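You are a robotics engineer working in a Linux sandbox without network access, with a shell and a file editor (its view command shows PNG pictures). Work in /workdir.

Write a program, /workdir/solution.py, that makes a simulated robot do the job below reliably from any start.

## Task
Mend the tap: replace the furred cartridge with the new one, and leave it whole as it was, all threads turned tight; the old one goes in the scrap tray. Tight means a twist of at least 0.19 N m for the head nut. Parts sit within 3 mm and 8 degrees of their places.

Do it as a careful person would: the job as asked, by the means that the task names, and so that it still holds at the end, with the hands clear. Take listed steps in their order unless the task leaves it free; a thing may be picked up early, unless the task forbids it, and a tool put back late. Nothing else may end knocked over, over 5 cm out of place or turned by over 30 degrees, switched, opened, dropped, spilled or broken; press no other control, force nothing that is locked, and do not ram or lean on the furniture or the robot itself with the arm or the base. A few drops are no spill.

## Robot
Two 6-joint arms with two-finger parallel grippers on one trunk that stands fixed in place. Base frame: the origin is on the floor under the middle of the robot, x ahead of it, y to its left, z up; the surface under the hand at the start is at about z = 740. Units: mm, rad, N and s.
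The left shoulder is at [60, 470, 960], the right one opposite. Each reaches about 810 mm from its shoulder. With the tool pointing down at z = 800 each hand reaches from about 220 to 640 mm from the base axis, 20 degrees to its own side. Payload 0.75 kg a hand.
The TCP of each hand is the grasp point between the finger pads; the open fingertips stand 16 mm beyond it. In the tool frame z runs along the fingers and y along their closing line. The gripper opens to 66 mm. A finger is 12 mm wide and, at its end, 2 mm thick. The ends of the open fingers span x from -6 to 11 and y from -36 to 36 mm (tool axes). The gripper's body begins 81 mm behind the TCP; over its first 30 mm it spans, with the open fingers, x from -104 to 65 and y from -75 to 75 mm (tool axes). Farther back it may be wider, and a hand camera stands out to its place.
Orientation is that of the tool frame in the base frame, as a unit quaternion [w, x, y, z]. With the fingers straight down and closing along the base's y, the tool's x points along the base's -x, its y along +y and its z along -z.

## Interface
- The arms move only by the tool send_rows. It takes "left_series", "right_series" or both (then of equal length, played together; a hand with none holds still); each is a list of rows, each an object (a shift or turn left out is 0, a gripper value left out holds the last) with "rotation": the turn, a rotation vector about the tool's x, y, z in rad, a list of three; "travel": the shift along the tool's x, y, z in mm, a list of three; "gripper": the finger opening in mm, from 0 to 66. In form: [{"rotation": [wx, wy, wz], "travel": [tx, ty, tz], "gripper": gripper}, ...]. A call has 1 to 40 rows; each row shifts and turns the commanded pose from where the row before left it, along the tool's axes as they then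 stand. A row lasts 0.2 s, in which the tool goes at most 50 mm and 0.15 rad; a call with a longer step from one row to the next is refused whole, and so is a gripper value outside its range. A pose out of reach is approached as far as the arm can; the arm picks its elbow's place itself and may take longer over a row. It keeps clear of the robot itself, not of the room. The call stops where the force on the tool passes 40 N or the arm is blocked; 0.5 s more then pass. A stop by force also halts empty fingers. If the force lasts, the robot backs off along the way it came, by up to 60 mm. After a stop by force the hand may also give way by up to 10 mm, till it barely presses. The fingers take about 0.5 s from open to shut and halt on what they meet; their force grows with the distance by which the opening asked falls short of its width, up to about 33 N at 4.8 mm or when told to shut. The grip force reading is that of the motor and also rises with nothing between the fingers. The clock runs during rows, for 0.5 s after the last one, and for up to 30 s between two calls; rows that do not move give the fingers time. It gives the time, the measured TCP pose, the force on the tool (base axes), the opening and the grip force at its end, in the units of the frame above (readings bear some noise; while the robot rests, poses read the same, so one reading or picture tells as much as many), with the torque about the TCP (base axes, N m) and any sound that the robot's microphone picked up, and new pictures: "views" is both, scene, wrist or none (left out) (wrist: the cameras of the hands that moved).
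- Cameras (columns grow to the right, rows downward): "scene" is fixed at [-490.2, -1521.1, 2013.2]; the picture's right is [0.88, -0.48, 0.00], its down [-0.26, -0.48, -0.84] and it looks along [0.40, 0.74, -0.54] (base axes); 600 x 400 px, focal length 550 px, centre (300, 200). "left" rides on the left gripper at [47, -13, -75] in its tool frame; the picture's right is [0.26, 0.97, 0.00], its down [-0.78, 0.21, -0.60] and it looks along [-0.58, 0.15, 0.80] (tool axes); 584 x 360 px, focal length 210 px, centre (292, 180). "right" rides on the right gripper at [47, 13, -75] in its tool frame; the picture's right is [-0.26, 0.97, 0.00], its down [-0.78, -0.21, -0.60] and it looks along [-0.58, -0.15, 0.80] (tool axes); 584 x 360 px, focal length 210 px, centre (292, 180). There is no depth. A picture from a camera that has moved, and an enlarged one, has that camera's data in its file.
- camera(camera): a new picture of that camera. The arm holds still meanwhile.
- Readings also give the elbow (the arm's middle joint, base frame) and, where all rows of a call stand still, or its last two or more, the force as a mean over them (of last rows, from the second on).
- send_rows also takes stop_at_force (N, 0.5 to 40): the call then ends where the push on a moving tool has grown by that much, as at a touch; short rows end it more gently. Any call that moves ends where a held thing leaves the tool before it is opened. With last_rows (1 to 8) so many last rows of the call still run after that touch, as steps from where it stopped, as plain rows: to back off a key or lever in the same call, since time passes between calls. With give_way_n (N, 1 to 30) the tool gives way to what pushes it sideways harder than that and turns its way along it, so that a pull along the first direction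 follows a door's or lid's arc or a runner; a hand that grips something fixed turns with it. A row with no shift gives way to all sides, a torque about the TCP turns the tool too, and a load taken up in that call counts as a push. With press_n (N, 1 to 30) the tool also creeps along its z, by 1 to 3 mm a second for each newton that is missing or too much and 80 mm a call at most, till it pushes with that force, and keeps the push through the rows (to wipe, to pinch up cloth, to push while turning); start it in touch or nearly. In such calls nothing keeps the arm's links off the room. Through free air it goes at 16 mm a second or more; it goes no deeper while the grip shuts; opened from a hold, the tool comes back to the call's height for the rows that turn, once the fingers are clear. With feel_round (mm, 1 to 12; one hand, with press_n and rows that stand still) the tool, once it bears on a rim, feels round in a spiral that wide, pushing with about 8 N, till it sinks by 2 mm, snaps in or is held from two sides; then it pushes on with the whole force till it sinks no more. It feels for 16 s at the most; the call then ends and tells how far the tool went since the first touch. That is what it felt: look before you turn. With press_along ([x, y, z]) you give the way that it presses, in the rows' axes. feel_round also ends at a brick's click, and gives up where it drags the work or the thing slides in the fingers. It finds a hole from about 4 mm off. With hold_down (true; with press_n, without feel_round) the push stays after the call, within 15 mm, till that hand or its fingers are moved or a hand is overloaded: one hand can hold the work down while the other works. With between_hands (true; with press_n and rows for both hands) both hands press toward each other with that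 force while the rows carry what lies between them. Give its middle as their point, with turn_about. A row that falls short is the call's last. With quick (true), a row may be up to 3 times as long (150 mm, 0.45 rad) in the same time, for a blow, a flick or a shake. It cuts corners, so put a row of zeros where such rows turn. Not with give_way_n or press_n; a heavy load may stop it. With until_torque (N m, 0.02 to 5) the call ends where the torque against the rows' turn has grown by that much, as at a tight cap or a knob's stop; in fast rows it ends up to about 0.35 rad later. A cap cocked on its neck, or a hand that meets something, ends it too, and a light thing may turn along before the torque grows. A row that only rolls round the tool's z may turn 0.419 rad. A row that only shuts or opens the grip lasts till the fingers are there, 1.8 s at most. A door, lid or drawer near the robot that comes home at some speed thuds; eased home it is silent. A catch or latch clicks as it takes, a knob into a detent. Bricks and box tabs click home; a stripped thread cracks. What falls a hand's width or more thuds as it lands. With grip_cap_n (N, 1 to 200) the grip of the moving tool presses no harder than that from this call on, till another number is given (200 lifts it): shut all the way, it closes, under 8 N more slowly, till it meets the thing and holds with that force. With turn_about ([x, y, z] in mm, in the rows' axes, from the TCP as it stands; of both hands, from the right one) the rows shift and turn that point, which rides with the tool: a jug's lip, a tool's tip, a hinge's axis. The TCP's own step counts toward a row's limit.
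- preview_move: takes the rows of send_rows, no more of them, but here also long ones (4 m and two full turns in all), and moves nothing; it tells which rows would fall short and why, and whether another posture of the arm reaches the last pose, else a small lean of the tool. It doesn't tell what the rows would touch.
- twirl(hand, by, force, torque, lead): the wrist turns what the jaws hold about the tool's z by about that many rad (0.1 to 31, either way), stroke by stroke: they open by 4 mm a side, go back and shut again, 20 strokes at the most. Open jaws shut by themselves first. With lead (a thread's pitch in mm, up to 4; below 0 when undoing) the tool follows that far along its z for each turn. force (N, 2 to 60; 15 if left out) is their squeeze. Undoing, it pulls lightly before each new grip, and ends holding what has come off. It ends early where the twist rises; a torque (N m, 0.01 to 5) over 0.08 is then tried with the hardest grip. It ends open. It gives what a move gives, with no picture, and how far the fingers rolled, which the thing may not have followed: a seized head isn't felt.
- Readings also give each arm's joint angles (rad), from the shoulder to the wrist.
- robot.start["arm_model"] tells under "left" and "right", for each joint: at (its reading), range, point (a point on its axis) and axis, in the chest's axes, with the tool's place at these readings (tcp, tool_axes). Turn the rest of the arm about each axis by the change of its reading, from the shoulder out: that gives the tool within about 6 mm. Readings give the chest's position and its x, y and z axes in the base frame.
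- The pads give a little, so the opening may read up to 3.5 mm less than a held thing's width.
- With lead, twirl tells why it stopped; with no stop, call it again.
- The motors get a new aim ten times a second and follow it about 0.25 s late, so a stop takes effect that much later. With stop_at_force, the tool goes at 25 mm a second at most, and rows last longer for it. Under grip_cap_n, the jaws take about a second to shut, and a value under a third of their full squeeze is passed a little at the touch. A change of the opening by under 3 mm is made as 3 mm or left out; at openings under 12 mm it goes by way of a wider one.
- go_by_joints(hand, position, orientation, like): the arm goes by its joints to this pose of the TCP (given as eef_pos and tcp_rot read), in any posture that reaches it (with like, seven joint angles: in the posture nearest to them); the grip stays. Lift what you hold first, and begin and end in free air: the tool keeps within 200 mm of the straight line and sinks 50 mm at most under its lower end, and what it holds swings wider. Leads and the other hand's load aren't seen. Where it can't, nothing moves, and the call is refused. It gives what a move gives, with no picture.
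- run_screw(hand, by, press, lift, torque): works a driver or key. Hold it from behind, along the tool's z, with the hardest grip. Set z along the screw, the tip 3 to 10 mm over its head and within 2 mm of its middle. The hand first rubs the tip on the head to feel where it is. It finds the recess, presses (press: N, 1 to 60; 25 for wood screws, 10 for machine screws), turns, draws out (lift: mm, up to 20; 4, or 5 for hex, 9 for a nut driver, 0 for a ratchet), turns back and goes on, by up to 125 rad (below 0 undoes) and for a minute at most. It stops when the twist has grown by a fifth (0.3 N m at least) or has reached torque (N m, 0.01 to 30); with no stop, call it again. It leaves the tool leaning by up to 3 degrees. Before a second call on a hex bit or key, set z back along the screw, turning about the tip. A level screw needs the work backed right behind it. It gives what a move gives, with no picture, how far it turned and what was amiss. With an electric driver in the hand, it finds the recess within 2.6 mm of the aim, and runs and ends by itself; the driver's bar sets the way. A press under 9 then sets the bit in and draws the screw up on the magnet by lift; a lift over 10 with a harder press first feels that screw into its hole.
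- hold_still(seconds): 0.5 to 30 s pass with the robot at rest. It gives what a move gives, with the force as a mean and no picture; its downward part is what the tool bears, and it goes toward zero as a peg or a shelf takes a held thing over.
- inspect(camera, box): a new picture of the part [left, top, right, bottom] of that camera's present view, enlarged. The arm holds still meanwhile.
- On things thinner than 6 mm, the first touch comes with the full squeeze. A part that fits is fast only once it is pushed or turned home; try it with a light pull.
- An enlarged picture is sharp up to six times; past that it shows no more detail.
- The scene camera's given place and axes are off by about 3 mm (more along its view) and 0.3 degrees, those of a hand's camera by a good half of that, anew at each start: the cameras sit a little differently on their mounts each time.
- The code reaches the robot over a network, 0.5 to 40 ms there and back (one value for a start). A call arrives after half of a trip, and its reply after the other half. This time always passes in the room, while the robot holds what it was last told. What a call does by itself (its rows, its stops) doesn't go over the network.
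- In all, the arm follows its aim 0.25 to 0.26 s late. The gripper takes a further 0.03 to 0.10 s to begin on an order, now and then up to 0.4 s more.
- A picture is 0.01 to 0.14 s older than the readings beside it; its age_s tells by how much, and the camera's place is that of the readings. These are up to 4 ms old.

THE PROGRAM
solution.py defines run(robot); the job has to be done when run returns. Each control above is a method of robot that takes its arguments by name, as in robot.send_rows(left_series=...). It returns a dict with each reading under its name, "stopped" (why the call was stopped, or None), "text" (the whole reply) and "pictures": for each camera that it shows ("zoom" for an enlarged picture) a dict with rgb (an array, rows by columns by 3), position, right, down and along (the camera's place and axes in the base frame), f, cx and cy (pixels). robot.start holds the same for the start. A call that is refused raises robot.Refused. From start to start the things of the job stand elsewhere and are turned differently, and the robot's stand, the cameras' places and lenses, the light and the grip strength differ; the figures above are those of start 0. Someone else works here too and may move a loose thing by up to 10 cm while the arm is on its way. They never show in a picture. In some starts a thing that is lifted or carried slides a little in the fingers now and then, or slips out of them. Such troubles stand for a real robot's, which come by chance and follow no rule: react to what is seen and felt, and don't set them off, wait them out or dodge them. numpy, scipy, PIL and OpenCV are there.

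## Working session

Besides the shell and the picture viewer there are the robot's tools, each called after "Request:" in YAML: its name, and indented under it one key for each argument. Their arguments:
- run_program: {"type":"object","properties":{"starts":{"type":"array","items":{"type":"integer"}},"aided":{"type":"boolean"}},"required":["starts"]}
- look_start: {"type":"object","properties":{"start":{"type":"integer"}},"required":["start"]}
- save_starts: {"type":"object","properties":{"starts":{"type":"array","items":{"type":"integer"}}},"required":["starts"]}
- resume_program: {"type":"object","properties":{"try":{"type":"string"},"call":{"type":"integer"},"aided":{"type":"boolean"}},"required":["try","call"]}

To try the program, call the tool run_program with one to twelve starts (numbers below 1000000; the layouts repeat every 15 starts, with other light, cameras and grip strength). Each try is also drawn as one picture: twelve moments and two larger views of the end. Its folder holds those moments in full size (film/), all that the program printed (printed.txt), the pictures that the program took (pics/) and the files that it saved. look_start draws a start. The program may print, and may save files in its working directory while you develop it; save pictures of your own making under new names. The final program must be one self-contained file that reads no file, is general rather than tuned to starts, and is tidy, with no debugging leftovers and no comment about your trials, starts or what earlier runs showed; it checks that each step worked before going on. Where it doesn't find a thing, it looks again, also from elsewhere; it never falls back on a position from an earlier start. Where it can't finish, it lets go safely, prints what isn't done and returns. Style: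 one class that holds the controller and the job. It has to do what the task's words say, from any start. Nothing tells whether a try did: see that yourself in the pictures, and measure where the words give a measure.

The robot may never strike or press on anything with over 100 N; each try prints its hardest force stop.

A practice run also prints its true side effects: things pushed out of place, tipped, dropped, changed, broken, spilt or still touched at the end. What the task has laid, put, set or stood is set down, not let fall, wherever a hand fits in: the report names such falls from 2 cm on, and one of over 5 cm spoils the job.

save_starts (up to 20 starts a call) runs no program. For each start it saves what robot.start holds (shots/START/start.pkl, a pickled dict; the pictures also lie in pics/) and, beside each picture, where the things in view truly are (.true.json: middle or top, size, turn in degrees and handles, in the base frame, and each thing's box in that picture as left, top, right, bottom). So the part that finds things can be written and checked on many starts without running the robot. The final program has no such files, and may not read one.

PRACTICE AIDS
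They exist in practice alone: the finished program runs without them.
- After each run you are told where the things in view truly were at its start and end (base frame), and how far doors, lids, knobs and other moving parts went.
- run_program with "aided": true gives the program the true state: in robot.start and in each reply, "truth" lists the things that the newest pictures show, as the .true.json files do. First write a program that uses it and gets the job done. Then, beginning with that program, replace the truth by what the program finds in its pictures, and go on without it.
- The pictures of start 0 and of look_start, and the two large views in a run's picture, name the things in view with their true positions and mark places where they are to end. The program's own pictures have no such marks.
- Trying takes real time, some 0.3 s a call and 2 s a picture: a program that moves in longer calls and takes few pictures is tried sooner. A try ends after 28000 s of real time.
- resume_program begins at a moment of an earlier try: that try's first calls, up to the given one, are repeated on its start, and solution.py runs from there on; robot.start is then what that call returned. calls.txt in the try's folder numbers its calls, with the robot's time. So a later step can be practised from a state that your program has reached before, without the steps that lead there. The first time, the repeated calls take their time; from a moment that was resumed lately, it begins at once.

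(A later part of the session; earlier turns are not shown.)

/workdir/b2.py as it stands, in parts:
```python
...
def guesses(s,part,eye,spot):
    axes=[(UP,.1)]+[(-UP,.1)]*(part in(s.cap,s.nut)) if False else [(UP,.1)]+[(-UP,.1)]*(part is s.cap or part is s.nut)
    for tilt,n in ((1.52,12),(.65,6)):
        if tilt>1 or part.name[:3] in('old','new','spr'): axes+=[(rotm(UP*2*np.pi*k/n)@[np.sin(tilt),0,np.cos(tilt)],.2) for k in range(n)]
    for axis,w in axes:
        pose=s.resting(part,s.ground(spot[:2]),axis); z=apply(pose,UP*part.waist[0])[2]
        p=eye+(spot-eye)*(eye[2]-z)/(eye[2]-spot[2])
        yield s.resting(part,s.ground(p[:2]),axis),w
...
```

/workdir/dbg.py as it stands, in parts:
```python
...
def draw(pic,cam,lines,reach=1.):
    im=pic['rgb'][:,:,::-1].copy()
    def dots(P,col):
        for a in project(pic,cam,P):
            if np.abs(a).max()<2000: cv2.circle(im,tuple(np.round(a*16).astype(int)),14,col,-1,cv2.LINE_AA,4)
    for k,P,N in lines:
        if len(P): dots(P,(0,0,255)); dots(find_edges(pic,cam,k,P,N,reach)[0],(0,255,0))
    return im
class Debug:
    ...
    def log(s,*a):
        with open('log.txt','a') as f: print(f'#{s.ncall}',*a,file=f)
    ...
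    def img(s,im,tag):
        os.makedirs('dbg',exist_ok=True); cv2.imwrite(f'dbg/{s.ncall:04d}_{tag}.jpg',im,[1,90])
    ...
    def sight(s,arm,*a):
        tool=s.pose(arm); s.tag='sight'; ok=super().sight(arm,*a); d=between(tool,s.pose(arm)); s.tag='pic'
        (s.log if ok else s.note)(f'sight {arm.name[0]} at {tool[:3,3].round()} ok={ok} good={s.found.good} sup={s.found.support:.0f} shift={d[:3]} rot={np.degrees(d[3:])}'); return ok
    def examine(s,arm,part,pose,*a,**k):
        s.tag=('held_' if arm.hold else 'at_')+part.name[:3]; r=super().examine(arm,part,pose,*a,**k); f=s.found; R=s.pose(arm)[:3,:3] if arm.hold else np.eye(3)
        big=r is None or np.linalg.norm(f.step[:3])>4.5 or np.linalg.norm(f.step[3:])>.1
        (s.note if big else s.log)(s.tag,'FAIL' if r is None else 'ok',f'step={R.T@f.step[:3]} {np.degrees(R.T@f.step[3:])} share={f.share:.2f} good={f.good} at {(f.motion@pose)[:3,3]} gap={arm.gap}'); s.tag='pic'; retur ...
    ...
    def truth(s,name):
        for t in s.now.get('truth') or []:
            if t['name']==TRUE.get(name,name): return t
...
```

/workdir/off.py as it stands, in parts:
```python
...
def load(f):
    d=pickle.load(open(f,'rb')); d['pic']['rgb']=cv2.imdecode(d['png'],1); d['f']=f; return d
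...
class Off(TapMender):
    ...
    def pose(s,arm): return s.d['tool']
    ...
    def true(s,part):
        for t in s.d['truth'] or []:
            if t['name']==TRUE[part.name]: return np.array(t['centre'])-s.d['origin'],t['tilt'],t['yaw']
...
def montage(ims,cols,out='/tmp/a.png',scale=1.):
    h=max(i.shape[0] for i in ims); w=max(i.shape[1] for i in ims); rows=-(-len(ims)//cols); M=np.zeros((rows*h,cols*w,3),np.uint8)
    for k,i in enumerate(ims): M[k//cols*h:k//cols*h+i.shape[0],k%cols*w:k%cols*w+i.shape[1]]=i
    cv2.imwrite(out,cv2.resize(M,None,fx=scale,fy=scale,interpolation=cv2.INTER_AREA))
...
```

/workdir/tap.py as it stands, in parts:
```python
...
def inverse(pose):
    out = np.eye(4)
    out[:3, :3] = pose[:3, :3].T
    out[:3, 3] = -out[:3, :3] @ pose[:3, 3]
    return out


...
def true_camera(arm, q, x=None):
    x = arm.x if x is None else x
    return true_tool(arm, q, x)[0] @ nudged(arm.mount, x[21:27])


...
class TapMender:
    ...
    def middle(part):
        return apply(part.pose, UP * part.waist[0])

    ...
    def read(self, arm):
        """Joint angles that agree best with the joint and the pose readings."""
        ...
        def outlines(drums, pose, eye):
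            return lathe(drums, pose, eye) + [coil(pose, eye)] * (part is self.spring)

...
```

```bash
cd /workdir && cat look.py
```

```text
    # ------------------------------------------------------------- looking

    def enlarge(self, arm, points, margin=6):
        """An enlarged picture of that part of the arm's view which holds the points."""
        whole = self.robot.start["pictures"][arm.name]
        size = np.array(whole["rgb"].shape[1::-1])
        pixels = np.clip(project(whole, true_camera(arm, arm.q), points), 0, size)
        low, high = pixels.min(0) - margin, pixels.max(0) + margin
        box = np.clip(((high - low) / size).max(), 1 / 6, 1) * size
        corner = np.clip((low + high - box) / 2, 0, size - box)
        box = [int(round(v)) for v in (*corner, *(corner + box))]
        return self.call("inspect", camera=arm.name, box=box)["pictures"]["zoom"]

    def whole_view(self, camera):
        return self.call("camera", camera=camera)["pictures"][camera]

    def match(self, arm, picture, outlines, pivot, spread, rounds=1):
        """Fits the outlines, less what the fingers hide of them, to a picture of the arm's camera."""
        camera = true_camera(arm, arm.q)
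        tool = inverse(camera) @ self.pose(arm)

        def in_sight(view):
            eye = view[:3, 3]
            return [(kind, points[seen], normals[seen]) for kind, points, normals in outlines(eye)
                    for seen in [~behind_fingers(points, eye, view @ tool, arm.gap)]]

        return fit(picture, camera, in_sight, pivot, spread, self.chance, rounds)

    def landmarks(self, eye):
        screws = [circle((38 * a, 48 * b, 9.3), 4.25, eye) for a in (1, -1) for b in (1, -1)]
        found = [("plate", *block((0, 0), (49.8, 59.8), 8.1, eye, 1.4)),
                 ("screw", *map(np.vstack, zip(*screws))),
                 ("grey", *block((50, -159.9), (21.9, 49.9), 21.8, eye)),
                 ("hole", *circle((50, -185, 21.8), 12.75, eye))]
        if self.is_at(self.new, HOLDER) and not self.rider(self.new):
            found.append(("brass", *circle((*HOLDER, 50), 15.45, eye)))
        if not any(map(self.on_tap, self.parts)):
            found.append(("bore", *circle(UP * 122, 12.7, eye)))
        for part in [part for part in self.parts if self.is_at(part, AXIS)][:1]:
            found += [line for line in lathe(part.drums, stand(UP * part.pose[2, 3], UP), eye) if line[0] != "any"]
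        return found

    def camera_jacobian(self, arm, x):
        camera = true_camera(arm, arm.q, x)
        return camera, np.array([between(camera, true_camera(arm, arm.q, x + 1e-5 * e)) for e in np.eye(27)]).T / 1e-5

    def sight(self, arm, first=False):
        """Improves the arm's calibration by the outlines of the tap and the holder; returns whether it saw them."""
        outlines = self.landmarks(true_camera(arm, arm.q)[:3, 3])
        picture = self.enlarge(arm, np.vstack([line[1] for line in outlines]), 30 if first else 6)
        keep = np.ones(27)
        keep[6:12] = np.exp(-np.abs(arm.q - arm.q_seen).sum() / 1.5)
        arm.x, arm.cov, arm.q_seen = arm.x * keep, arm.cov * np.outer(keep, keep), arm.q.copy()
        arm.cov[6:12, 6:12] += np.diag((1 - keep[6:12] ** 2) * arm.slop ** 2)
        noise = np.diag(np.array([.1, .1, .1, 5e-4, 5e-4, 5e-4]) ** 2)
        prior, jacobian = self.camera_jacobian(arm, arm.x)
        found = self.match(arm, picture, self.landmarks, prior[:3, 3], jacobian @ arm.cov @ jacobian.T + noise, 5 if first else 2)
        if found.good < 25 or found.whole < (.36 if arm.hold is None else .25):
            return False
        camera, x = inverse(found.motion) @ prior, arm.x
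        for _ in range(3):
            at, jacobian = self.camera_jacobian(arm, x)
            spread = jacobian @ arm.cov @ jacobian.T + noise
            gain = arm.cov @ jacobian.T @ np.linalg.inv(spread)
            x = arm.x + gain @ (between(at, camera) + jacobian @ (x - arm.x))
        arm.x, arm.cov = x, arm.cov - gain @ (spread - found.spread) @ gain.T
        return True

    def find_tap(self):
        """The place of the tap's blue plate in the base frame, roughly."""
        low, high, total = np.array([150., -400.]), np.array([750., 400.]), 0
        for picture in self.views:
            score = slab_scores(picture, nudged(camera_frame(picture), -UP * TABLE_Z), blue, (50, 60), 0., 8., low, high)
            total = total + cv2.GaussianBlur(cv2.dilate(np.maximum(score, 0), np.ones((5, 5))), (0, 0), 4)
        return peak(total, low)

    def calibrate(self, arm):
        """Looks at the tap from several sides, to learn where the hand truly is."""
        self.reset(arm, self.find_tap())
        self.make_way(arm)
        bearing, far = self.bearing(arm, AXIS), np.linalg.norm(arm.x[15:17])
        back, way, seen = max(50, far - 530), arm.x[15:17] / far, 0
        for more, z, turn, lean in ((0, 240, 0, 0), (0, 260, .5, 0), (0, 250, 1.3, 0), (0, 250, -.6, 0), (60, 230, 0, .35), (0, 240, 0, 0)):
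            self.move(arm, tool_frame(np.r_[way * (back + more), z], bearing + turn * arm.side, lean), rest=1)
            seen += self.sight(arm, not seen)
        if seen < 4:
            self.views = [self.whole_view(camera) for camera in ("scene", "left", "right")]
            raise Trouble("the %s camera has not found the tap" % arm.name)
        arm.lean = self.lean_for(arm, AXIS)
        self.move(arm, tool_frame(np.r_[way * 25, CARRY_Z], self.bearing(arm, AXIS), arm.lean), rest=1)
        self.sight(arm)

    def look_at(self, arm, place, turn=0.):
        """Aims the hand's camera at a place from high up, with the fingers out of the way."""
        heading = self.bearing(arm, place) + turn
        way = place - 70 * np.array([np.cos(heading), np.sin(heading)]) - arm.x[15:17]
        self.make_way(arm)
        self.travel(arm, tool_frame(np.r_[arm.x[15:17] + unit(way) * np.clip(np.linalg.norm(way), 300, 525), 250], heading))
        if arm.hold is None:
            self.grip(arm, 66)

    def locate_tray(self, arm):
        """Looks for the red tray; returns whether it is in view."""
        picture, camera = self.whole_view(arm.name), true_camera(arm, arm.q)
        low, high, turns = np.array([-250., 0.]), np.array([200., 420.]), np.arange(24) * np.pi / 24
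        scores = np.array([slab_scores(picture, camera, red, TRAY_HALF + 1, turn, 26., low, high) for turn in turns])
        if scores.max() < .25:
            return False
        best = scores.max((1, 2)).argmax()
        self.tray = frame(np.r_[peak(scores[best], low), 0], rotm(UP * turns[best]))
        return True

    def find_tray(self):
        for place, turn in (((0, 180), 0), ((-60, 260), .6), ((-60, 120), -.6), ((40, 280), -.6)):
            self.look_at(self.left, np.array(place, float), turn)
            if self.locate_tray(self.left):
                return
        raise Trouble("the tray is not to be seen")

    def examine(self, arm, part, guesses):
        """Fits the part to a close picture from each guess (a pose, a pivot and a spread); returns the best pose or None."""
        def outlines(drums, pose, eye):
            return lathe(drums, pose, eye) + [coil(pose, eye)] * (part is self.spring)

        height, radius = self.size(part)
        radius += 2 * np.sqrt(guesses[0][2][:3, :3].max())
        box = [(x, y, z) for x in (-radius, radius) for y in (-radius, radius) for z in (-5, height + 10)]
        picture = self.enlarge(arm, np.vstack([apply(guess[0], box) for guess in guesses]))
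        for drums in [self.drums(part)] + [part.drums] * (self.rider(part) is self.ring):
            fits = [(self.match(arm, picture, partial(outlines, drums, pose), pivot, spread), pose) for pose, pivot, spread in guesses]
            found, pose = max(fits, key=lambda each: each[0].score)
            if found.share > .16 and found.whole + found.share > .68 and found.surprise < 5:
                if drums is part.drums and pose[2, 2] > .8:
                    self.lose(self.ring)
                return found.motion @ pose
        return None

    def guess(self, part, pose, *spread):
        """A guess at a part's pose, with how far off it may be sideways, in height, in tilt and in turn."""
        return pose, apply(pose, UP * part.waist[0]), np.diag(np.array(spread)[[0, 0, 1, 2, 2, 3]]) ** 2

    def locate(self, arm, part):
        """Looks whether and where exactly a part is."""
        if self.on_tap(part) or self.is_at(part, HOLDER):
            self.sight(arm)
        spread = (6, 1, .02, .01) if abs(part.pose[2, 2]) > .99 else (6, 2, .08, .12)
        pose = self.examine(arm, part, [self.guess(part, part.pose, *spread)])
        self.put(part, part.pose if pose is None else pose, pose is not None)
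        if not part.placed:
            raise Trouble("the %s is not where it was" % part.name)

    def check_hold(self, arm):
        """Looks how the held part sits in the fingers."""
        hold, tool = arm.hold, self.pose(arm)
        axes = np.kron(np.eye(2), tool[:3, :3])
        for scale in (1., 2.5):
            spread = axes @ np.diag([3 * scale, .8, 3 * scale, .015, .08 * scale, .01]) ** 2 @ axes.T
            pose = self.examine(arm, hold.part, [(tool @ hold.local, apply(tool, PAD), spread)])
            if pose is not None:
                hold.local = inverse(tool) @ pose
                return
        raise Trouble("the %s is not seen in the fingers" % hold.part.name)

    # ----------------------------------------------------------- searching

    def seats(self, part):
        """Feet of the free seats that the part may have fallen into."""
        if part is self.old or part is self.new:
            return [np.r_[place, z] for place, z in ((AXIS, part.home), (HOLDER, 4.))
                    if not self.is_at(self.old, place) and not self.is_at(self.new, place)]
        ledges = [apply(each.pose, UP * each.ledge) for each in self.parts if each.carries is part and each.placed and self.stands(each)]
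        return ledges if part is self.ring or part is self.spring else [UP * part.home]

    def odd_points(self, arm):
        """Points over the table at which something is seen that is neither wood nor known, the most striking first."""
        picture, camera = self.whole_view(arm.name), true_camera(arm, arm.q)
        eye, low, high = camera[:3, 3], np.array([self.right.x[15] + 120, -400.]), np.array([125., 310.])
        colours, inside = top_view(picture, camera, low, high, 15., 2.5)
        points = np.dstack([*(np.indices(inside.shape).T * 2.5 + low).T, np.full(inside.shape, 15.)])
        hidden = behind_fingers(points[::3, ::3].reshape(-1, 3), eye, self.pose(arm), arm.gap).reshape(inside[::3, ::3].shape)
        hidden = cv2.dilate(cv2.resize(hidden.astype(np.uint8), inside.shape[::-1]), np.ones((5, 5)))
        flat = np.zeros_like(hidden)
        for x, y, radius, bottom, top in self.posts():
            rims = np.vstack([circle((x, y, z), radius + 3, eye)[0] for z in (bottom, top + 3)]) - eye
            corners = (eye[:2] + rims[:, :2] * (15 - eye[2]) / rims[:, 2:] - low) / 2.5
            cv2.fillConvexPoly(flat if top == 22 else hidden, cv2.convexHull(corners[:, ::-1].astype(np.int32)), 1)
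        clear = inside & (hidden == 0)
        bare = np.median(colours[clear & (wood(colours) > .5)], 0)
        odd = ramp(redness(bare) - redness(colours), .08, .16) * (1 - blue(colours)) * clear * ((flat == 0) | (light(colours) > 1.3 * light(bare)))
        score = cv2.GaussianBlur(odd, (0, 0), 3.5) - cv2.GaussianBlur(odd, (0, 0), 12)
        tops = np.argwhere((score == cv2.dilate(score, np.ones((17, 17)))) & (score > .1))
        return [points[i, j] for i, j in sorted(tops, key=lambda top: -score[tuple(top)])]

    def tumbles(self, part, eye, point):
        """Guesses at a part that is seen at the point: standing, upturned, lying or leaning."""
        ways = [(0., 1, (8, 1.5, .04, .01)), (1.52 if part.home == self.new.home else np.pi / 2, 12, (8, 1.5, .05, .18))]
        ways += [(np.pi, 1, (8, 1.5, .04, .01))] if part is self.cap or part is self.nut else [(.7, 6, (8, 3, .2, .2))]
        guesses = []
        for tilt, count, spread in ways:
            for turn in np.arange(count) * 2 * np.pi / count:
                axis = rotm(UP * turn) @ [np.sin(tilt), 0, np.cos(tilt)]
                middle = apply(self.resting(part, self.ground(point[:2]), axis), UP * part.waist[0])
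                place = eye[:2] + (point - eye)[:2] * (eye[2] - middle[2]) / (eye[2] - point[2])
                guesses.append(self.guess(part, self.resting(part, self.ground(place), axis), *spread))
        return guesses

    def search(self, part):
        """Looks for a lost part: round the place where it was last, then all over the table."""
        last = np.clip(self.middle(part)[:2], [-150, -250], [40, 220])
        places = sorted(np.array([(-50, -140), (-50, 0), (-50, 140), (10, -260), (0, 250), (-150, -70), (-150, 90)], float),
                        key=lambda place: np.linalg.norm(place - last))
        turn = self.chance.uniform(-.4, .4)
        for place, turn in [(last, turn), (last, turn + .9), (last, turn - .9)] + [(place, 2.5 * turn) for place in places]:
            arm = self.nearer(place)
            self.look_at(arm, place, turn)
            self.sight(arm)
            eye = true_camera(arm, arm.q)[:3, 3]
            near = [foot for foot in self.seats(part) if np.linalg.norm(foot[:2] - place) < 110]
            sights = [[self.guess(part, stand(foot, UP), 3, 4, .08, .01)] for foot in near]
            for guesses in sights + [self.tumbles(part, eye, point) for point in self.odd_points(arm)[:3]]:
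                pose = self.examine(arm, part, guesses)
                if pose is not None:
                    return self.put(part, pose)
        raise Trouble("the %s is not to be seen" % part.name)
```

```bash
cd /workdir && cat job.py
```

```text
    # ------------------------------------------------------------ handling

    def visit(self, arm, part):
        """Brings the open hand near a part and looks where exactly that is; returns the pose for a grip."""
        self.make_way(arm)
        for _ in range(3):
            place, choice = self.middle(part), self.choose_grip(arm, part)
            self.travel(arm, self.before(part, self.grip_pose(part, *choice)), 15.)
            self.grip(arm, self.opening(part))
            self.locate(arm, part)
            if np.linalg.norm(self.middle(part) - place) < 10:
                return self.grip_pose(part, *choice)
        raise Trouble("the %s does not keep its place" % part.name)

    def feel_ring(self, arm, grip):
        """Feels for the ring's top, so that the fingertips come to the ring and not to what lies under it."""
        top = nudged(grip, UP * 6)
        self.move(arm, nudged(top, UP * 10), 8., 1.)
        self.grip(arm, 18)
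        touch = self.lower(arm, top, step=2.)
        self.relax(arm)
        self.move(arm, nudged(top, UP * (touch + 3)))
        self.grip(arm, 42)
        self.move(arm, nudged(grip, UP * touch), 3.)
        self.settle(arm, nudged(grip, UP * touch), .7, 1.)

    def close_on(self, arm, part):
        self.relax(arm)
        self.grip(arm, 0)
        if abs(arm.gap - self.hold_place(part)[1]) > 3:
            raise Trouble("the fingers have not caught the %s" % part.name)
        local = inverse(self.pose(arm)) @ part.pose
        axis, middle = unit(local[:3, 2] * [1, 0, 1]), apply(local, UP * self.hold_place(part)[0]) * [1, 0, 1]
        arm.hold = SimpleNamespace(part=part, local=stand(middle - axis * self.hold_place(part)[0], axis), gap=arm.gap,
                                   tilt=quarter_turns(axis) * np.pi / 2, taken_at=self.pose(arm)[:3, 3])
        self.put(part, part.pose, False)

    def rise(self, arm, by, step=6.):
        """Draws the hand out by so much, or as far as the carrying height and the arm's reach allow."""
        pose = self.pose(arm)
        for way in np.arange(min(by, CARRY_Z - pose[2, 3]), 4, -10.):
            if self.stretch(arm, nudged(pose, way_out(pose) * way)) < 600:
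                return self.move(arm, nudged(pose, way_out(pose) * way), step)

    def take(self, arm, part):
        grip = self.visit(arm, part)
        under = next((each for each in (self.old, self.new) if self.rider(each) is part), None)
        threaded = part is self.nut and self.on_tap(part)
        if part is self.ring and self.stands(part):
            self.feel_ring(arm, grip)
        else:
            self.move(arm, grip, 8., .8)
        self.close_on(arm, part)
        self.cap_fast &= part is not self.cap
        if threaded and not self.comes_free(arm, .05):
            self.nut_free = False
            raise Trouble("the nut is still on its thread")
        if under:
            self.rise(arm, 25)
            self.locate(arm, under)
        self.rise(arm, 80)

    def fetch(self, part):
        """Takes the part upright into the hand that is to place it; one that lies badly is first stood on a free spot."""
        owner = self.left if part is self.old else self.right
        for _ in range(TRIES):
            place = self.middle(part)
            arm = owner if self.lean_for(owner, place) < max(owner.lean, .3) + .15 else self.nearer(place)
            self.take(arm, part)
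            if arm is owner and owner.lean - .2 < upright_lean(arm.hold.local[:3, 2]) < .85:
                return arm
            self.set_down(arm, self.free_spot([arm, owner]))
        raise Trouble("the %s cannot be taken upright" % part.name)

    def let_go(self, arm, pose=None):
        """Opens the fingers on a part that rests on something, and draws them clear of it."""
        self.relax(arm)
        hold, arm.hold = arm.hold, None
        self.put(hold.part, self.pose(arm) @ hold.local if pose is None else pose)
        self.grip(arm, min(arm.gap + 20, 64))
        self.rise(arm, self.top(hold.part) + 34 - self.pose(arm)[2, 3], 8.)

    def holding(self, arm, point, heading):
        """The tool pose at which the held part rests on the point: upright, or laid if the hand can't lean that far."""
        hold = arm.hold
        lean = np.clip(upright_lean(hold.local[:3, 2]) + hold.tilt, *LEANS)
        axis = tool_frame(point, heading, lean)[:3, :3] @ hold.local[:3, 2]
        return tool_frame(self.resting(hold.part, point, axis)[:3, 3], heading, lean, hold.local[:3, 3])

    def bring(self, arm, point, hover):
        """Carries the held part to so high over the point; returns the heading."""
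        def effort(heading):
            poses = [self.holding(arm, point + UP * height, heading) for height in (hover, 0)]
            return self.effort(arm, poses, arm.hold.gap + 20, point)

        heading = self.easiest(self.headings(arm, point), effort)
        self.travel(arm, self.holding(arm, point + UP * hover, heading), 15.)
        return heading

    def set_down(self, arm, point, blind=False):
        """Sets the held part down on the point; blind, it feels for the ground from higher up."""
        part, heading = arm.hold.part, self.bring(arm, point, 35.)
        if not blind:
            self.check_hold(arm)
            self.move(arm, self.holding(arm, point + UP * 12, heading), 8., 2.)
        self.lower(arm, self.holding(arm, point - UP * 15 * blind, heading))
        pose = self.pose(arm) @ arm.hold.local
        axis = unit(np.round(pose[2, 2]) * UP if abs(pose[2, 2]) > .7 else pose[:3, 2] * [1, 1, 0])
        self.let_go(arm, self.resting(part, np.r_[apply(pose, UP * part.waist[0])[:2], point[2]], axis))
        self.visit(arm, part)

    def seat(self, arm, point, mouth, base=None):
        """Lowers the held part from over the height of the mouth till it rests at the point, on the part base."""
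        hover = mouth + 10 - point[2]
        heading = self.bring(arm, point, hover)
        self.locate(arm, base) if base else self.sight(arm)
        for ahead, aside in ((0, 0), (0, 0), (2.5, 0), (-2.5, 0), (0, 2), (0, -2), (5, 0), (-5, 0)):
            self.check_hold(arm)
            aim = point + rotm(UP * heading) @ [ahead, aside, 0]
            self.move(arm, self.holding(arm, aim + UP * hover, heading), 8., .7)
            short = self.lower(arm, self.holding(arm, aim, heading), step=3.5)
            if short < 3.5:
                return
            self.relax(arm)
            self.move(arm, nudged(self.pose(arm), UP * (hover - short)), 6.)
        raise Trouble("the %s does not go into its place" % arm.hold.part.name)

    # ----------------------------------------------------------- the thread

    @staticmethod
    def wound(arm):
        """How far the wrist is turned anticlockwise."""
        return arm.side * arm.q[5]

    def reach_nut(self):
        arm = self.nearer(AXIS)
        self.make_way(arm)
        bearing = self.bearing(arm, AXIS)
        self.travel(arm, tool_frame(UP * 205, bearing, arm.lean), 15.)
        self.grip(arm, 62)
        self.locate(arm, self.nut)
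        self.move(arm, tool_frame(UP * (self.nut.pose[2, 3] + 24), bearing), 8.)
        return arm

    def leave_nut(self, arm):
        self.shift(arm, roll=-self.wound(arm))
        self.move(arm, tool_frame(UP * 205, self.bearing(arm, AXIS), arm.lean), 8.)

    def start_stroke(self, arm, wound):
        """Takes the nut with the tool upright and the wrist wound that far."""
        self.shift(arm, roll=wound - self.wound(arm))
        self.settle(arm, tool_frame(UP * (self.nut.pose[2, 3] + 24), self.bearing(arm, AXIS) + wound), 1.)
        self.relax(arm)
        self.grip(arm, 0)
        if abs(arm.gap - self.nut.grip[1]) > 2.5:
            raise Trouble("the fingers have not caught the nut")

    def end_stroke(self, arm, turned):
        self.put(self.nut, stand(UP * np.clip(self.nut.pose[2, 3] + turned * LEAD, NUT_TIGHT_Z, NUT_FREE_Z), UP))
        self.relax(arm)
        self.grip(arm, 60)

    def comes_free(self, arm, turn=0.):
        """Tries with a growing pull, and with small undoing turns if asked, whether the gripped nut can be lifted."""
        height = self.pose(arm)[2, 3]
        for _ in range(14):
            pull, twist = arm.lift > -14, turn and arm.twist > -.25
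            if self.pose(arm)[2, 3] > height + 6 or not (pull or twist):
                break
            self.shift(arm, 4. * pull, turn * twist)
        return self.pose(arm)[2, 3] > height + 6

    def unscrew(self):
        arm = self.reach_nut()
        self.nut_tight = False
        for stroke in range(9):
            self.start_stroke(arm, -2.)
            if stroke == 0 and self.nut.pose[2, 3] < NUT_FREE_Z - 3:
                self.shift(arm, roll=.7)
            way = 2 - self.wound(arm)
            stopped = self.shift(arm, way * LEAD, roll=way, until_torque=.25)
            self.relax(arm)
            rest = self.pose(arm)
            self.nut_free = bool(stopped or stroke >= 4) and self.comes_free(arm)
            if self.nut_free:
                self.lower(arm, rest, step=2.)
            self.end_stroke(arm, 20. if self.nut_free else self.wound(arm) + 2)
            if self.nut_free:
                return self.leave_nut(arm)
        raise Trouble("the nut does not come off")

    def tighten(self):
        arm, twist = self.reach_nut(), 0
        self.nut_free = False
        for _ in range(10):
            self.start_stroke(arm, 2.)
            self.shift(arm, -4.)
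            if self.shift(arm, -4 * LEAD, roll=-4., until_torque=.25):
                for _ in range(20):
                    self.shift(arm, roll=-.03)
                    twist = max(twist, arm.twist)
                    if twist > .5:
                        break
            self.end_stroke(arm, self.wound(arm) - 2)
            if twist > .4:
                break
        self.leave_nut(arm)
        self.locate(arm, self.nut)
        self.nut_tight = twist > .4 and self.nut.pose[2, 3] < NUT_TIGHT_Z + 4
        if not self.nut_tight:
            self.unscrew()
            self.take_off(self.nut)
            raise Trouble("the nut has not run down its thread")

    # ------------------------------------------------------------- the job

    def take_off(self, part):
        """Takes a part off the tap and stands it aside; the ring goes straight onto the new cartridge."""
        arm = self.fetch(part)
        if part is self.ring and self.is_at(self.new, HOLDER):
            point = apply(self.new.pose, UP * self.new.ledge)
            self.seat(arm, point, self.top(self.new), self.new)
            self.let_go(arm, stand(point, UP))
            self.visit(arm, part)
        else:
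            self.set_down(arm, self.free_spot([arm]))

    def scrap(self):
        arm = self.fetch(self.old)
        for _ in range(3):
            point = self.ground(self.tray[:2, 3])
            self.bring(arm, point, 90.)
            if not self.locate_tray(arm):
                self.find_tray()
            elif np.linalg.norm(self.tray[:2, 3] - point[:2]) < 20:
                return self.set_down(arm, self.ground(self.tray[:2, 3]))
        raise Trouble("the tray is not where it was")

    def put_on(self, part):
        arm, point = self.fetch(part), UP * part.home
        self.heard = ""
        self.seat(arm, point, 120. if part is self.new else self.top(self.new))
        if part is self.cap:
            for _ in range(8):
                if "snap" not in self.heard and arm.lift < 28:
                    self.shift(arm, -3., rest=1)
            self.cap_fast = "snap" in self.heard
        self.let_go(arm, stand(point, UP))
        self.visit(arm, part)
        if not self.is_fitted(part):
            raise Trouble("the %s does not sit in its place" % part.name)

    def recover(self):
        """After a trouble, puts down what is held and draws the open hands back."""
        for arm in self.arms:
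            self.relax(arm)
            if arm.hold is None:
                self.grip(arm, min(arm.gap + 20, 66))
                self.rise(arm, 100)
            elif np.linalg.norm(self.pose(arm)[:3, 3] - arm.hold.taken_at) < 7:
                self.let_go(arm)
            else:
                self.rise(arm, 100)
                self.set_down(arm, self.free_spot([arm]), blind=True)
        self.upset = False

    def steps_left(self):
        """What is still to be done, in its order: a name and an action for each step."""
        missing = [part.name for part in dropwhile(self.is_fitted, [self.new, self.ring, self.nut, self.spring, self.cap])]
        steps = [(self.upset, "free the hands", self.recover),
                 (self.left.lean is None, "find the tap with the left hand", partial(self.calibrate, self.left)),
                 (self.tray is None, "find the tray", self.find_tray),
                 (self.right.lean is None, "find the tap with the right hand", partial(self.calibrate, self.right))]
        steps += [(not part.placed, "find the " + part.name, partial(self.search, part)) for part in reversed(self.parts)]
        for part in (self.cap, self.nut, self.spring, self.ring):
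            in_the_way = part.name in missing and self.on_tap(part) and part is not self.rider(self.nut)
            steps += [(in_the_way and part is self.nut and not self.nut_free, "unscrew the nut", self.unscrew),
                      (in_the_way, "take the %s off" % part.name, partial(self.take_off, part))]
        steps += [(not (self.old.placed and self.over_tray(self.middle(self.old))), "put the old cartridge in the tray", self.scrap)]
        for part in (self.new, self.ring, self.nut, self.spring, self.cap):
            steps += [(part.name in missing, "fit the " + part.name, partial(self.put_on, part)),
                      (part is self.nut and ("nut" in missing or not self.nut_tight), "tighten the nut", self.tighten)]
        return [(name, action) for due, name, action in steps if due]

    def attempt(self, action):
        try:
            action()
            self.setbacks = max(self.setbacks - .5, 0)
        except Trouble as trouble:
            print("Trouble: %s." % trouble)
            self.upset, self.setbacks = True, self.setbacks + 1

    def run(self):
        """Does the first of the steps that are left, till there is none or one has been tried too often."""
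        tries = Counter()
        while self.steps_left():
            name, action = self.steps_left()[0]
            tries[name] += 1
            if tries[name] > TRIES * (4 if action == self.recover else 1):
                break
            self.attempt(action)
        for arm in self.arms:
            self.attempt(partial(self.park, arm))
        left = [name for name, _ in self.steps_left()]
        print("Not done: %s." % "; ".join(left) if left else "The tap is mended.")


def run(robot):
    TapMender(robot).run()
```

```bash
cd /workdir && cat dbg.py sol_dbg.py sol_stage.py off.py b4.py b3.py mont.py; ls runs | tail -20; ls runs/027_start1/shots | tail -30
```

```text
import zlib,pickle,os,sys,json,traceback,numpy as np,cv2
import tap
from tap import *
np.set_printoptions(precision=1,suppress=True,linewidth=200)
TRUE={'cap':'push cap','nut':'head nut','ring':'thrust ring','old cartridge':'furred cartridge','new cartridge':'new cartridge','spring':'return spring'}
def draw(pic,cam,lines,reach=1.):
    im=pic['rgb'][:,:,::-1].copy()
    def dots(P,col):
        for a in project(pic,cam,P):
            if np.abs(a).max()<2000: cv2.circle(im,tuple(np.round(a*16).astype(int)),14,col,-1,cv2.LINE_AA,4)
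    for k,P,N in lines:
        if len(P): dots(P,(0,0,255)); dots(find_edges(pic,cam,k,P,N,reach)[0],(0,255,0))
    return im
class Debug:
    ncall=0; ticks=None; tag='pic'; origin=None; logf=None
    def log(s,*a):
        with open('log.txt','a') as f: print(f'#{s.ncall}',*a,file=f)
    def note(s,*a): print(f'#{s.ncall}',*a); s.log('!!',*a)
    def call(s,control,**kw):
        r=super().call(control,**kw); s.ncall+=1
        if not hasattr(s,'trace'): s.trace=[]
        s.trace.append(dict(n=s.ncall,control=control,kw=kw,r={k:v for k,v in r.items() if k!='pictures'},ql=s.left.q.copy(),qr=s.right.q.copy(),cl=s.left.command.copy(),cr=s.right.command.copy(),xl=s.left.x.copy(),xr=s.right.x.copy(),sl=s.left.sag.copy(),sr=s.right.sag.copy()))
        s.snap()
        if r.get('stopped'): s.log('STOP',r['stopped'][:90])
        for l in r['text'].split('\n'):
            if l.startswith('heard'): s.log(l)
        if control in('inspect','camera'):
            p=list(r['pictures'].values())[0]; s.lastpic=p
            if kw['camera']!='scene':
                arm=getattr(s,kw['camera']); os.makedirs('shots',exist_ok=True); h=arm.hold
                pickle.dump(dict(pic={k:v for k,v in p.items() if k not in('smooth','rgb')},png=cv2.imencode('.png',p['rgb'])[1],cam=true_camera(arm,arm.q),tool=s.pose(arm),gap=arm.gap,arm=arm.name,truth=r.get('truth'),origin=s.origin,tray=s.tray,
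                    hold=h and (h.part.name,h.local),parts={q.name:(q.pose.copy(),q.placed,s.rider(q) and s.rider(q).name) for q in s.parts}),open(f'shots/{s.ncall:04d}_{s.tag}.pkl','wb'))
                if control=='camera': s.img(p['rgb'][:,:,::-1].copy(),s.tag)
        return r
    def img(s,im,tag):
        os.makedirs('dbg',exist_ok=True); cv2.imwrite(f'dbg/{s.ncall:04d}_{tag}.jpg',im,[1,90])
    def match(s,arm,picture,outlines,pivot,spread,*a,**k):
        r=super().match(arm,picture,outlines,pivot,spread,*a,**k); s.found=r
        view=inverse(r.motion)@true_camera(arm,arm.q); s.img(draw(picture,view,outlines(view[:3,3])),s.tag); return r
    def sight(s,arm,*a):
        tool=s.pose(arm); s.tag='sight'; ok=super().sight(arm,*a); d=between(tool,s.pose(arm)); s.tag='pic'
        (s.log if ok else s.note)(f'sight {arm.name[0]} at {tool[:3,3].round()} ok={ok} good={s.found.good} sup={s.found.support:.0f} shift={d[:3]} rot={np.degrees(d[3:])}'); return ok
    def examine(s,arm,part,pose,*a,**k):
        s.tag=('held_' if arm.hold else 'at_')+part.name[:3]; r=super().examine(arm,part,pose,*a,**k); f=s.found; R=s.pose(arm)[:3,:3] if arm.hold else np.eye(3)
        big=r is None or np.linalg.norm(f.step[:3])>4.5 or np.linalg.norm(f.step[3:])>.1
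        (s.note if big else s.log)(s.tag,'FAIL' if r is None else 'ok',f'step={R.T@f.step[:3]} {np.degrees(R.T@f.step[3:])} share={f.share:.2f} good={f.good} at {(f.motion@pose)[:3,3]} gap={arm.gap}'); s.tag='pic'; return r
    def locate_tray(s,arm):
        old=s.tray; s.tag='tray'; r=super().locate_tray(arm); s.tag='pic'
        t=s.truth('scrap tray'); e=(s.tray[:2,3]-(np.array(t['centre'])-s.origin)[:2]) if t and r else np.zeros(2)
        (s.note if not r or np.linalg.norm(e)>14 else s.log)('tray',r,s.tray is not None and s.tray[:2,3],'err',e,t and r and (np.degrees(np.arctan2(s.tray[1,0],s.tray[0,0]))-t['yaw']+90)%180-90); return r
    def show(s,arm,tag=''):
        s.log(f"t={s.now['time']:.0f} {tag} {arm.name[0]} p={s.pose(arm)[:3,3]} Fz={arm.lift} Tz={arm.twist} gap={arm.gap} q={arm.q.round(2).tolist()}")
    def follow(s,arm,*a,**k):
        super().follow(arm,*a,**k)
        if s.ticks is not None:
            e=between(s.tgoal,s.pose(arm)); s.ticks.append(f'{e[2]:.0f}({e[0]:.0f},{e[1]:.0f}|{arm.lift:.0f})')
    def lower(s,arm,goal,*a,**k):
        s.ticks=[]; s.tgoal=goal; r=None
        try: r=super().lower(arm,goal,*a,**k); return r
        finally: s.log('lower',' '.join(s.ticks[-6:]),'->',r and np.round(r,1)); s.ticks=None
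    def close_on(s,arm,part,*a):
        try: super().close_on(arm,part,*a)
        finally: s.show(arm,'close '+part.name)
    def let_go(s,arm,*a,**k):
        s.show(arm,'let go '+arm.hold.part.name); super().let_go(arm,*a,**k)
    def end_stroke(s,arm,*a):
        s.show(arm,'stroke'); super().end_stroke(arm,*a)
    def attempt(s,action):
        name=getattr(action,'func',action).__name__+' '+' '.join(a.name for a in getattr(action,'args',[]))
        s.log(f"==== {name} t={s.now['time']:.0f}")
        def go():
            try: action()
            except Trouble as e:
                s.log(brief(e)); print(f'#{s.ncall}',name,'|',brief(e).split(' in ')[-1]); raise
        super().attempt(go)
    def snap(s):
        s.trace[-1]['state']=zlib.compress(pickle.dumps({k:v for k,v in s.__dict__.items() if k not in('robot','trace','lastpic','now','ticks','views')}),1)
    def dump(s): pickle.dump(dict(trace=getattr(s,'trace',[]),left=s.left,right=s.right,start=s.robot.start),open('trace.pkl','wb'))
    @classmethod
    def resume(c,robot,run,n):
        d=pickle.load(open(f'/workdir/runs/{run}/trace.pkl','rb')); s=c.__new__(c); t=[t for t in d['trace'] if t['n']==n][0]
        now={}
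        for u in d['trace']:
            if u['n']<=n: now.update(u['r'])
        now.update(robot.start); s.now=now; s.robot=robot; s.__dict__.update(pickle.loads(zlib.decompress(t['state']))); robot.start=d['start']
        return s
    def truth(s,name):
        for t in s.now.get('truth') or []:
            if t['name']==TRUE.get(name,name): return t
def brief(e):
    tb=[f.name for f in traceback.extract_tb(e.__traceback__) if f.filename.endswith('tap.py')]
    return f'{type(e).__name__}: {e} in {">".join(tb)}'
import sys,os; sys.path.insert(0,'/workdir')
from dbg import *
class J(Debug,TapMender): pass
def run(robot):
    s=J(robot)
    t=s.truth('cap'); s.origin=t and np.array(t['centre'])*[1,1,0]+[0,0,740]
    try: s.run(); print('calls',s.ncall)
    except Exception as e:
        s.note(brief(e)); s.log(traceback.format_exc())
    finally: s.dump()
import sys,os; sys.path.insert(0,'/workdir')
from dbg import *
class J(Debug,TapMender):
    def drop(s,arm,xy,z):
        p=s.pose(arm); h,l=attitude(p); s.travel(arm,tool_frame(np.r_[xy,z],s.bearing(arm,xy),l))
        part=arm.hold.part; arm.hold=None; s.put(part,nudged(part.pose,[500,len(part.name)*30,0])); s.grip(arm,66); s.send(arm,[],rest=8)
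def run(robot):
    s=J(robot); rng=np.random.default_rng(int(abs(robot.start['right_eef_pos'][0])*10))
    t=s.truth('cap'); s.origin=t and np.array(t['centre'])*[1,1,0]+[0,0,740]
    try:
        s.calibrate(s.left); s.find_tray(); s.calibrate(s.right)
        spot=lambda side=-1: np.array([rng.uniform(-90,20),side*rng.uniform(55,200)])
        z=lambda: rng.choice([230,230,200])
        s.fetch(s.cap); s.drop(s.right,spot(),z())
        s.unscrew(); s.fetch(s.nut); s.drop(s.right,spot(),z())
        s.fetch(s.ring); s.drop(s.right,spot(),z())
        s.fetch(s.old); s.drop(s.left,spot(1),z())
        s.fetch(s.new); s.drop(s.right,spot(),z())
        for q in s.parts: q.placed=False
        seen={}
        for place,turn in (((-60,-150),0),((-60,-150),.9),((-60,-150),-.9),((-60,0),0),((20,-250),0),((-60,150),0),((-60,150),-.9),((-60,150),.9)):
            place=np.array(place,float); arm=s.nearer(place); s.look_at(arm,place,turn); s.tag='survey'; s.whole_view(arm.name); T=s.now['truth']; cam=true_camera(arm,arm.q)
            for q in s.parts:
                t=[t for t in T if t['name']==TRUE[q.name]]
                if t:
                    c=np.array(t[0]['centre'])-s.origin; seen[q.name]=(c,t[0]['tilt'],t[0]['yaw'])
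                    if np.linalg.norm(c[:2]-place)<130 and turn<=0:
                        s.tag='cand_'+q.name[:3]; s.enlarge(arm,c+np.array([(x,y,z) for x in(-60,60) for y in(-60,60) for z in(-10,30)]))
        print(seen)
    except Exception as e:
        s.note(brief(e)); s.log(traceback.format_exc())
    finally: s.dump()
# offline stand-in: a TapMender whose arm sees a saved shot
import glob,pickle,sys,time,re,numpy as np,cv2,tap
from tap import *
from dbg import draw,TRUE
cv2.setNumThreads(1)
np.set_printoptions(precision=1,suppress=True,linewidth=200)
START=pickle.load(open('/workdir/shots/0/start.pkl','rb'))
def load(f):
    d=pickle.load(open(f,'rb')); d['pic']['rgb']=cv2.imdecode(d['png'],1); d['f']=f; return d
tap.true_camera=lambda arm,q,x=None: arm.cam
class Off(TapMender):
    def __init__(s,d):
        super().__init__(SimpleNamespace(start=START)); s.d=d; s.arm=a=getattr(s,d['arm']); a.cam=d['cam']; a.gap=d['gap']
        for q in s.parts: q.pose,q.placed=d["parts"][q.name][:2]
        s.tray=d['tray'] if np.ndim(d['tray'])==2 else None; s.part={q.name[:3]:q for q in s.parts}
        if d['origin'] is not None:
            for b in s.arms: b.x[15:17]=b.points[1,:2]-d['origin'][:2]
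    def pose(s,arm): return s.d['tool']
    def enlarge(s,*a,**k): return s.d['pic']
    def whole_view(s,*a): return s.d['pic']
    def true(s,part):
        for t in s.d['truth'] or []:
            if t['name']==TRUE[part.name]: return np.array(t['centre'])-s.d['origin'],t['tilt'],t['yaw']
    def overlay(s,part,pose): return draw(s.d['pic'],s.d['cam'],lathe(s.drums(part),pose,s.d['cam'][:3,3]))
def montage(ims,cols,out='/tmp/a.png',scale=1.):
    h=max(i.shape[0] for i in ims); w=max(i.shape[1] for i in ims); rows=-(-len(ims)//cols); M=np.zeros((rows*h,cols*w,3),np.uint8)
    for k,i in enumerate(ims): M[k//cols*h:k//cols*h+i.shape[0],k%cols*w:k%cols*w+i.shape[1]]=i
    cv2.imwrite(out,cv2.resize(M,None,fx=scale,fy=scale,interpolation=cv2.INTER_AREA))
def label(im,t):
    im=np.ascontiguousarray(im); cv2.rectangle(im,(0,0),(8*len(t),16),(0,0,0),-1); cv2.putText(im,t,(2,12),0,.42,(0,255,255),1); return im
from off import *
ims=[]
for r in('027_start1','027_start2','027_start4','027_start7'):
    fs=sorted(glob.glob(f'runs/{r}/shots/*survey*'))
    for k in(0,3,5):
        d=load(fs[k]); s=Off(d); t=time.time(); P=s.odd_points(s.arm); im=d['pic']['rgb'][:,:,::-1].copy()
        for i,p in enumerate(P):
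            u=project(d['pic'],d['cam'],p).astype(int); cv2.circle(im,tuple(u),12,(0,255,0),1); cv2.putText(im,str(i),tuple(u+[10,-8]),0,.5,(0,255,255),1)
        ims.append(im[:270,40:540])
print(time.time()-t); montage(ims,3,scale=.95)
from off import *
from multiprocessing import Pool
def lines(s,part,pose,e,drums):
    return lathe(drums,pose,e)+([coil(pose,e)] if part is s.spring else [])
def shape(s,part):
    r=s.rider(part)
    return part.drums+[(b+part.ledge,t+part.ledge,rad,*((None,None) if r is s.spring else k)) for b,t,rad,*k in (r.drums if r else [])]
def one(f):
    d=load(f); s=Off(d); own=s.part[f[-7:-4]]; out=[]; held='held' in f
    def test(tag,part,pose,spread,drums=None,pivot=None):
        dr=drums or shape(s,part); r=s.match(s.arm,d['pic'],lambda e:lines(s,part,pose,e,dr),apply(pose,UP*part.waist[0]) if pivot is None else pivot,spread)
        out.append((tag,r.whole,r.share,r.good,np.linalg.norm(r.step[:3]),f)); return r
    if held:
        if d['hold'] is None or d['hold'][0]!=own.name: return []
        tool=d['tool']; A=np.kron(np.eye(2),tool[:3,:3]); test('+held '+own.name[:3],own,tool@d['hold'][1],A@np.diag([3,.8,3,.015,.08,.01])**2@A.T,pivot=apply(tool,PAD)); return out
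    T=np.diag([6,6,.6,.015,.015,.01])**2; W=np.diag([6,6,6,.15,.15,.01])**2
    test('+at '+own.name[:3],own,own.pose,T); test('+wide '+own.name[:3],own,own.pose,W)
    if own is s.nut: test('+at spr',s.spring,s.spring.pose,T); test('+wide spr',s.spring,s.spring.pose,W)
    if s.on_tap(own):
        for q in s.parts:
            if q is not own and not s.on_tap(q): test(f'-{q.name[:3]} on {own.name[:3]}',q,stand(UP*q.home,UP),W,q.drums)
    if own is s.old and not s.on_tap(own): test('-rin on old',s.ring,nudged(own.pose,UP*46),W)
    return out
if __name__=='__main__':
    fs=[f for f in sorted(glob.glob('runs/02[457]_*/shots/*_at_*')+glob.glob('runs/02[457]_*/shots/*_held_*')) if '027_start0' not in f]
    R=[r for o in Pool(2).map(one,fs) for r in o]; pickle.dump(R,open('/tmp/b3.pkl','wb'))
    for tag in sorted({r[0] for r in R}):
        A=np.array([r[1:5] for r in R if r[0]==tag]); p=(0,10,50) if tag[0]=='+' else (100,90,50)
        print(f'{tag:12s} n={len(A):2d}',' | '.join(n+' '+' '.join(f'{v:.2f}' for v in np.percentile(A[:,k],p)) for k,n in enumerate(('whole','share'))),'| step %.1f'%np.median(A[:,3]))
import sys
from PIL import Image, ImageDraw
def mont(out, files, cols=3, scale=1.0):
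    ims=[Image.open(f).convert('RGB') for f in files]
    w=int(max(i.width for i in ims)*scale); h=int(max(i.height for i in ims)*scale)
    rows=(len(ims)+cols-1)//cols
    W=Image.new('RGB',(w*cols,h*rows))
    for k,(i,f) in enumerate(zip(ims,files)):
        if scale!=1: i=i.resize((int(i.width*scale),int(i.height*scale)),Image.LANCZOS)
        d=ImageDraw.Draw(i); d.rectangle([0,0,150,12],fill=(0,0,0)); d.text((2,0),f.split('/')[-1][:24],fill=(255,255,0))
        W.paste(i,(w*(k%cols),h*(k//cols)))
    W.save(out)
if __name__=='__main__':
    mont(sys.argv[1], sys.argv[4:], int(sys.argv[2]), float(sys.argv[3]))
023_start7
024_start15
024_start16
024_start18
024_start19
024_start20
024_start21
024_start24
024_start25
024_start27
024_start29
025_start13
025_start9
026_start31
026_start35
027_start0
027_start1
027_start2
027_start4
027_start7
0183_held_old.pkl
0192_sight.pkl
0193_at_old.pkl
0210_sight.pkl
0211_at_new.pkl
0223_survey.pkl
0224_cand_cap.pkl
0225_cand_nut.pkl
0226_cand_spr.pkl
0227_cand_rin.pkl
0228_cand_new.pkl
0231_survey.pkl
0234_survey.pkl
0235_cand_cap.pkl
0236_cand_nut.pkl
0237_cand_spr.pkl
0238_cand_rin.pkl
0239_cand_new.pkl
0242_survey.pkl
0243_cand_nut.pkl
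0244_cand_spr.pkl
0245_cand_old.pkl
0246_cand_new.pkl
0249_survey.pkl
0250_cand_cap.pkl
0254_survey.pkl
0255_cand_old.pkl
0258_survey.pkl
0259_cand_old.pkl
0262_survey.pkl
```

```bash
cd /workdir && python3 - <<'E'
s=open('dbg.py').read()
s=s.replace("good={s.found.good} sup={s.found.support:.0f} shift","good={s.found.good} whole={s.found.whole:.2f} shift")
a=s.index("    def examine("); b=s.index("    def locate_tray")
s=s[:a]+'''    def examine(s,arm,part,guesses):
        s.tag=('held_' if arm.hold else 'at_' if len(guesses)==1 else 'find_')+part.name[:3]; s.fits=[]; r=super().examine(arm,part,guesses)
        f,im=max(s.fits[-len(guesses):],key=lambda e:e[0].score); s.fits=None; s.img(im(),s.tag); R=s.pose(arm)[:3,:3] if arm.hold else np.eye(3)
        big=(r is None or np.linalg.norm(f.step[:3])>4.5 or np.linalg.norm(f.step[3:])>.1) and part.placed or (r is not None and not part.placed and not arm.hold) or (r is None and arm.hold)
        t=s.truth(part.name); tr='' if not t or s.origin is None else f" true {np.array(t['centre'])-s.origin} tilt {t['tilt']}"
        (s.note if big else s.log)(s.tag,'FAIL' if r is None else 'ok',f'step={R.T@f.step[:3]} {np.degrees(R.T@f.step[3:])} w={f.whole:.2f} sh={f.share:.2f} su={f.surprise:.1f}'+('' if r is None else f' at {s.middle(SimpleNamespace(pose=r,waist=part.waist))} ax {np.round(r[:3,2]*10)}'))
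        s.log('     ',f'guess {guesses[0][1]} gap={arm.gap}',tr); s.tag='pic'; return r
'''+s[b:]
a=s.index("        view=inverse(r.motion)@true_camera"); b=s.index("    def sight(")
s=s[:a]+'''        view=inverse(r.motion)@true_camera(arm,arm.q); im=lambda: draw(picture,view,outlines(view[:3,3]))
        if s.fits is None: s.img(im(),s.tag)
        else: s.fits.append((r,im))
        return r
'''+s[b:]
s=s.replace("ncall=0; ticks=None;","ncall=0; fits=None; ticks=None;").replace("'ticks','views')","'ticks','views','fits')")
open('dbg.py','w').write(s)
E
python3 - <<'E'
import sys; sys.path.insert(0,'/workdir')
import os; os.chdir('/workdir')
from off import *
ims=[]
for r in('027_start1','027_start2','027_start4','027_start7'):
    fs=sorted(glob.glob(f'runs/{r}/shots/*survey*'))
    d=load(fs[0]); s=Off(d)
    for q in s.parts: print(r,q.name,s.true(q))
    for k in (0,5):
        d=load(fs[k]); ims.append(d['pic']['rgb'][:300,20:564,::-1].copy())
montage(ims,2,scale=1.3)
E
```

```text
027_start1 cap (array([  -2., -168.,   18.]), 0, -103.0)
027_start1 nut (array([-67., -81.,  21.]), 0, -19.0)
027_start1 spring (array([-64., -79.,  48.]), 50, -34.0)
027_start1 ring (array([ -70., -133.,    4.]), 180, 171.0)
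027_start1 old cartridge None
027_start1 new cartridge (array([-22., -80.,  17.]), 84, -87.0)
027_start2 cap (array([ -14., -139.,   18.]), 0, -98.0)
027_start2 nut (array([104., -68.,  21.]), 0, -133.0)
027_start2 spring None
027_start2 ring (array([   6., -178.,    5.]), 0, -101.0)
027_start2 old cartridge (array([-28.,  91.,  45.]), 0, -85.0)
027_start2 new cartridge (array([ 59., -70.,  17.]), 84, -7.0)
027_start4 cap (array([ -80., -366.,   22.]), 10, -163.0)
027_start4 nut (array([ -16., -105.,   21.]), 0, -39.0)
027_start4 spring (array([-20., -72.,   9.]), 90, 89.0)
027_start4 ring (array([ -67., -163.,    5.]), 0, -106.0)
027_start4 old cartridge (array([-83., 152.,  45.]), 0, -88.0)
027_start4 new cartridge (array([-127.,  -48.,   17.]), 84, 84.0)
027_start7 cap (array([ -88., -200.,   18.]), 0, -104.0)
027_start7 nut (array([-251., -109.,   21.]), 179, -127.0)
027_start7 spring None
027_start7 ring (array([ -14., -126.,    5.]), 0, -100.0)
027_start7 old cartridge None
027_start7 new cartridge (array([ -70., -105.,   45.]), 0, -50.0)
```

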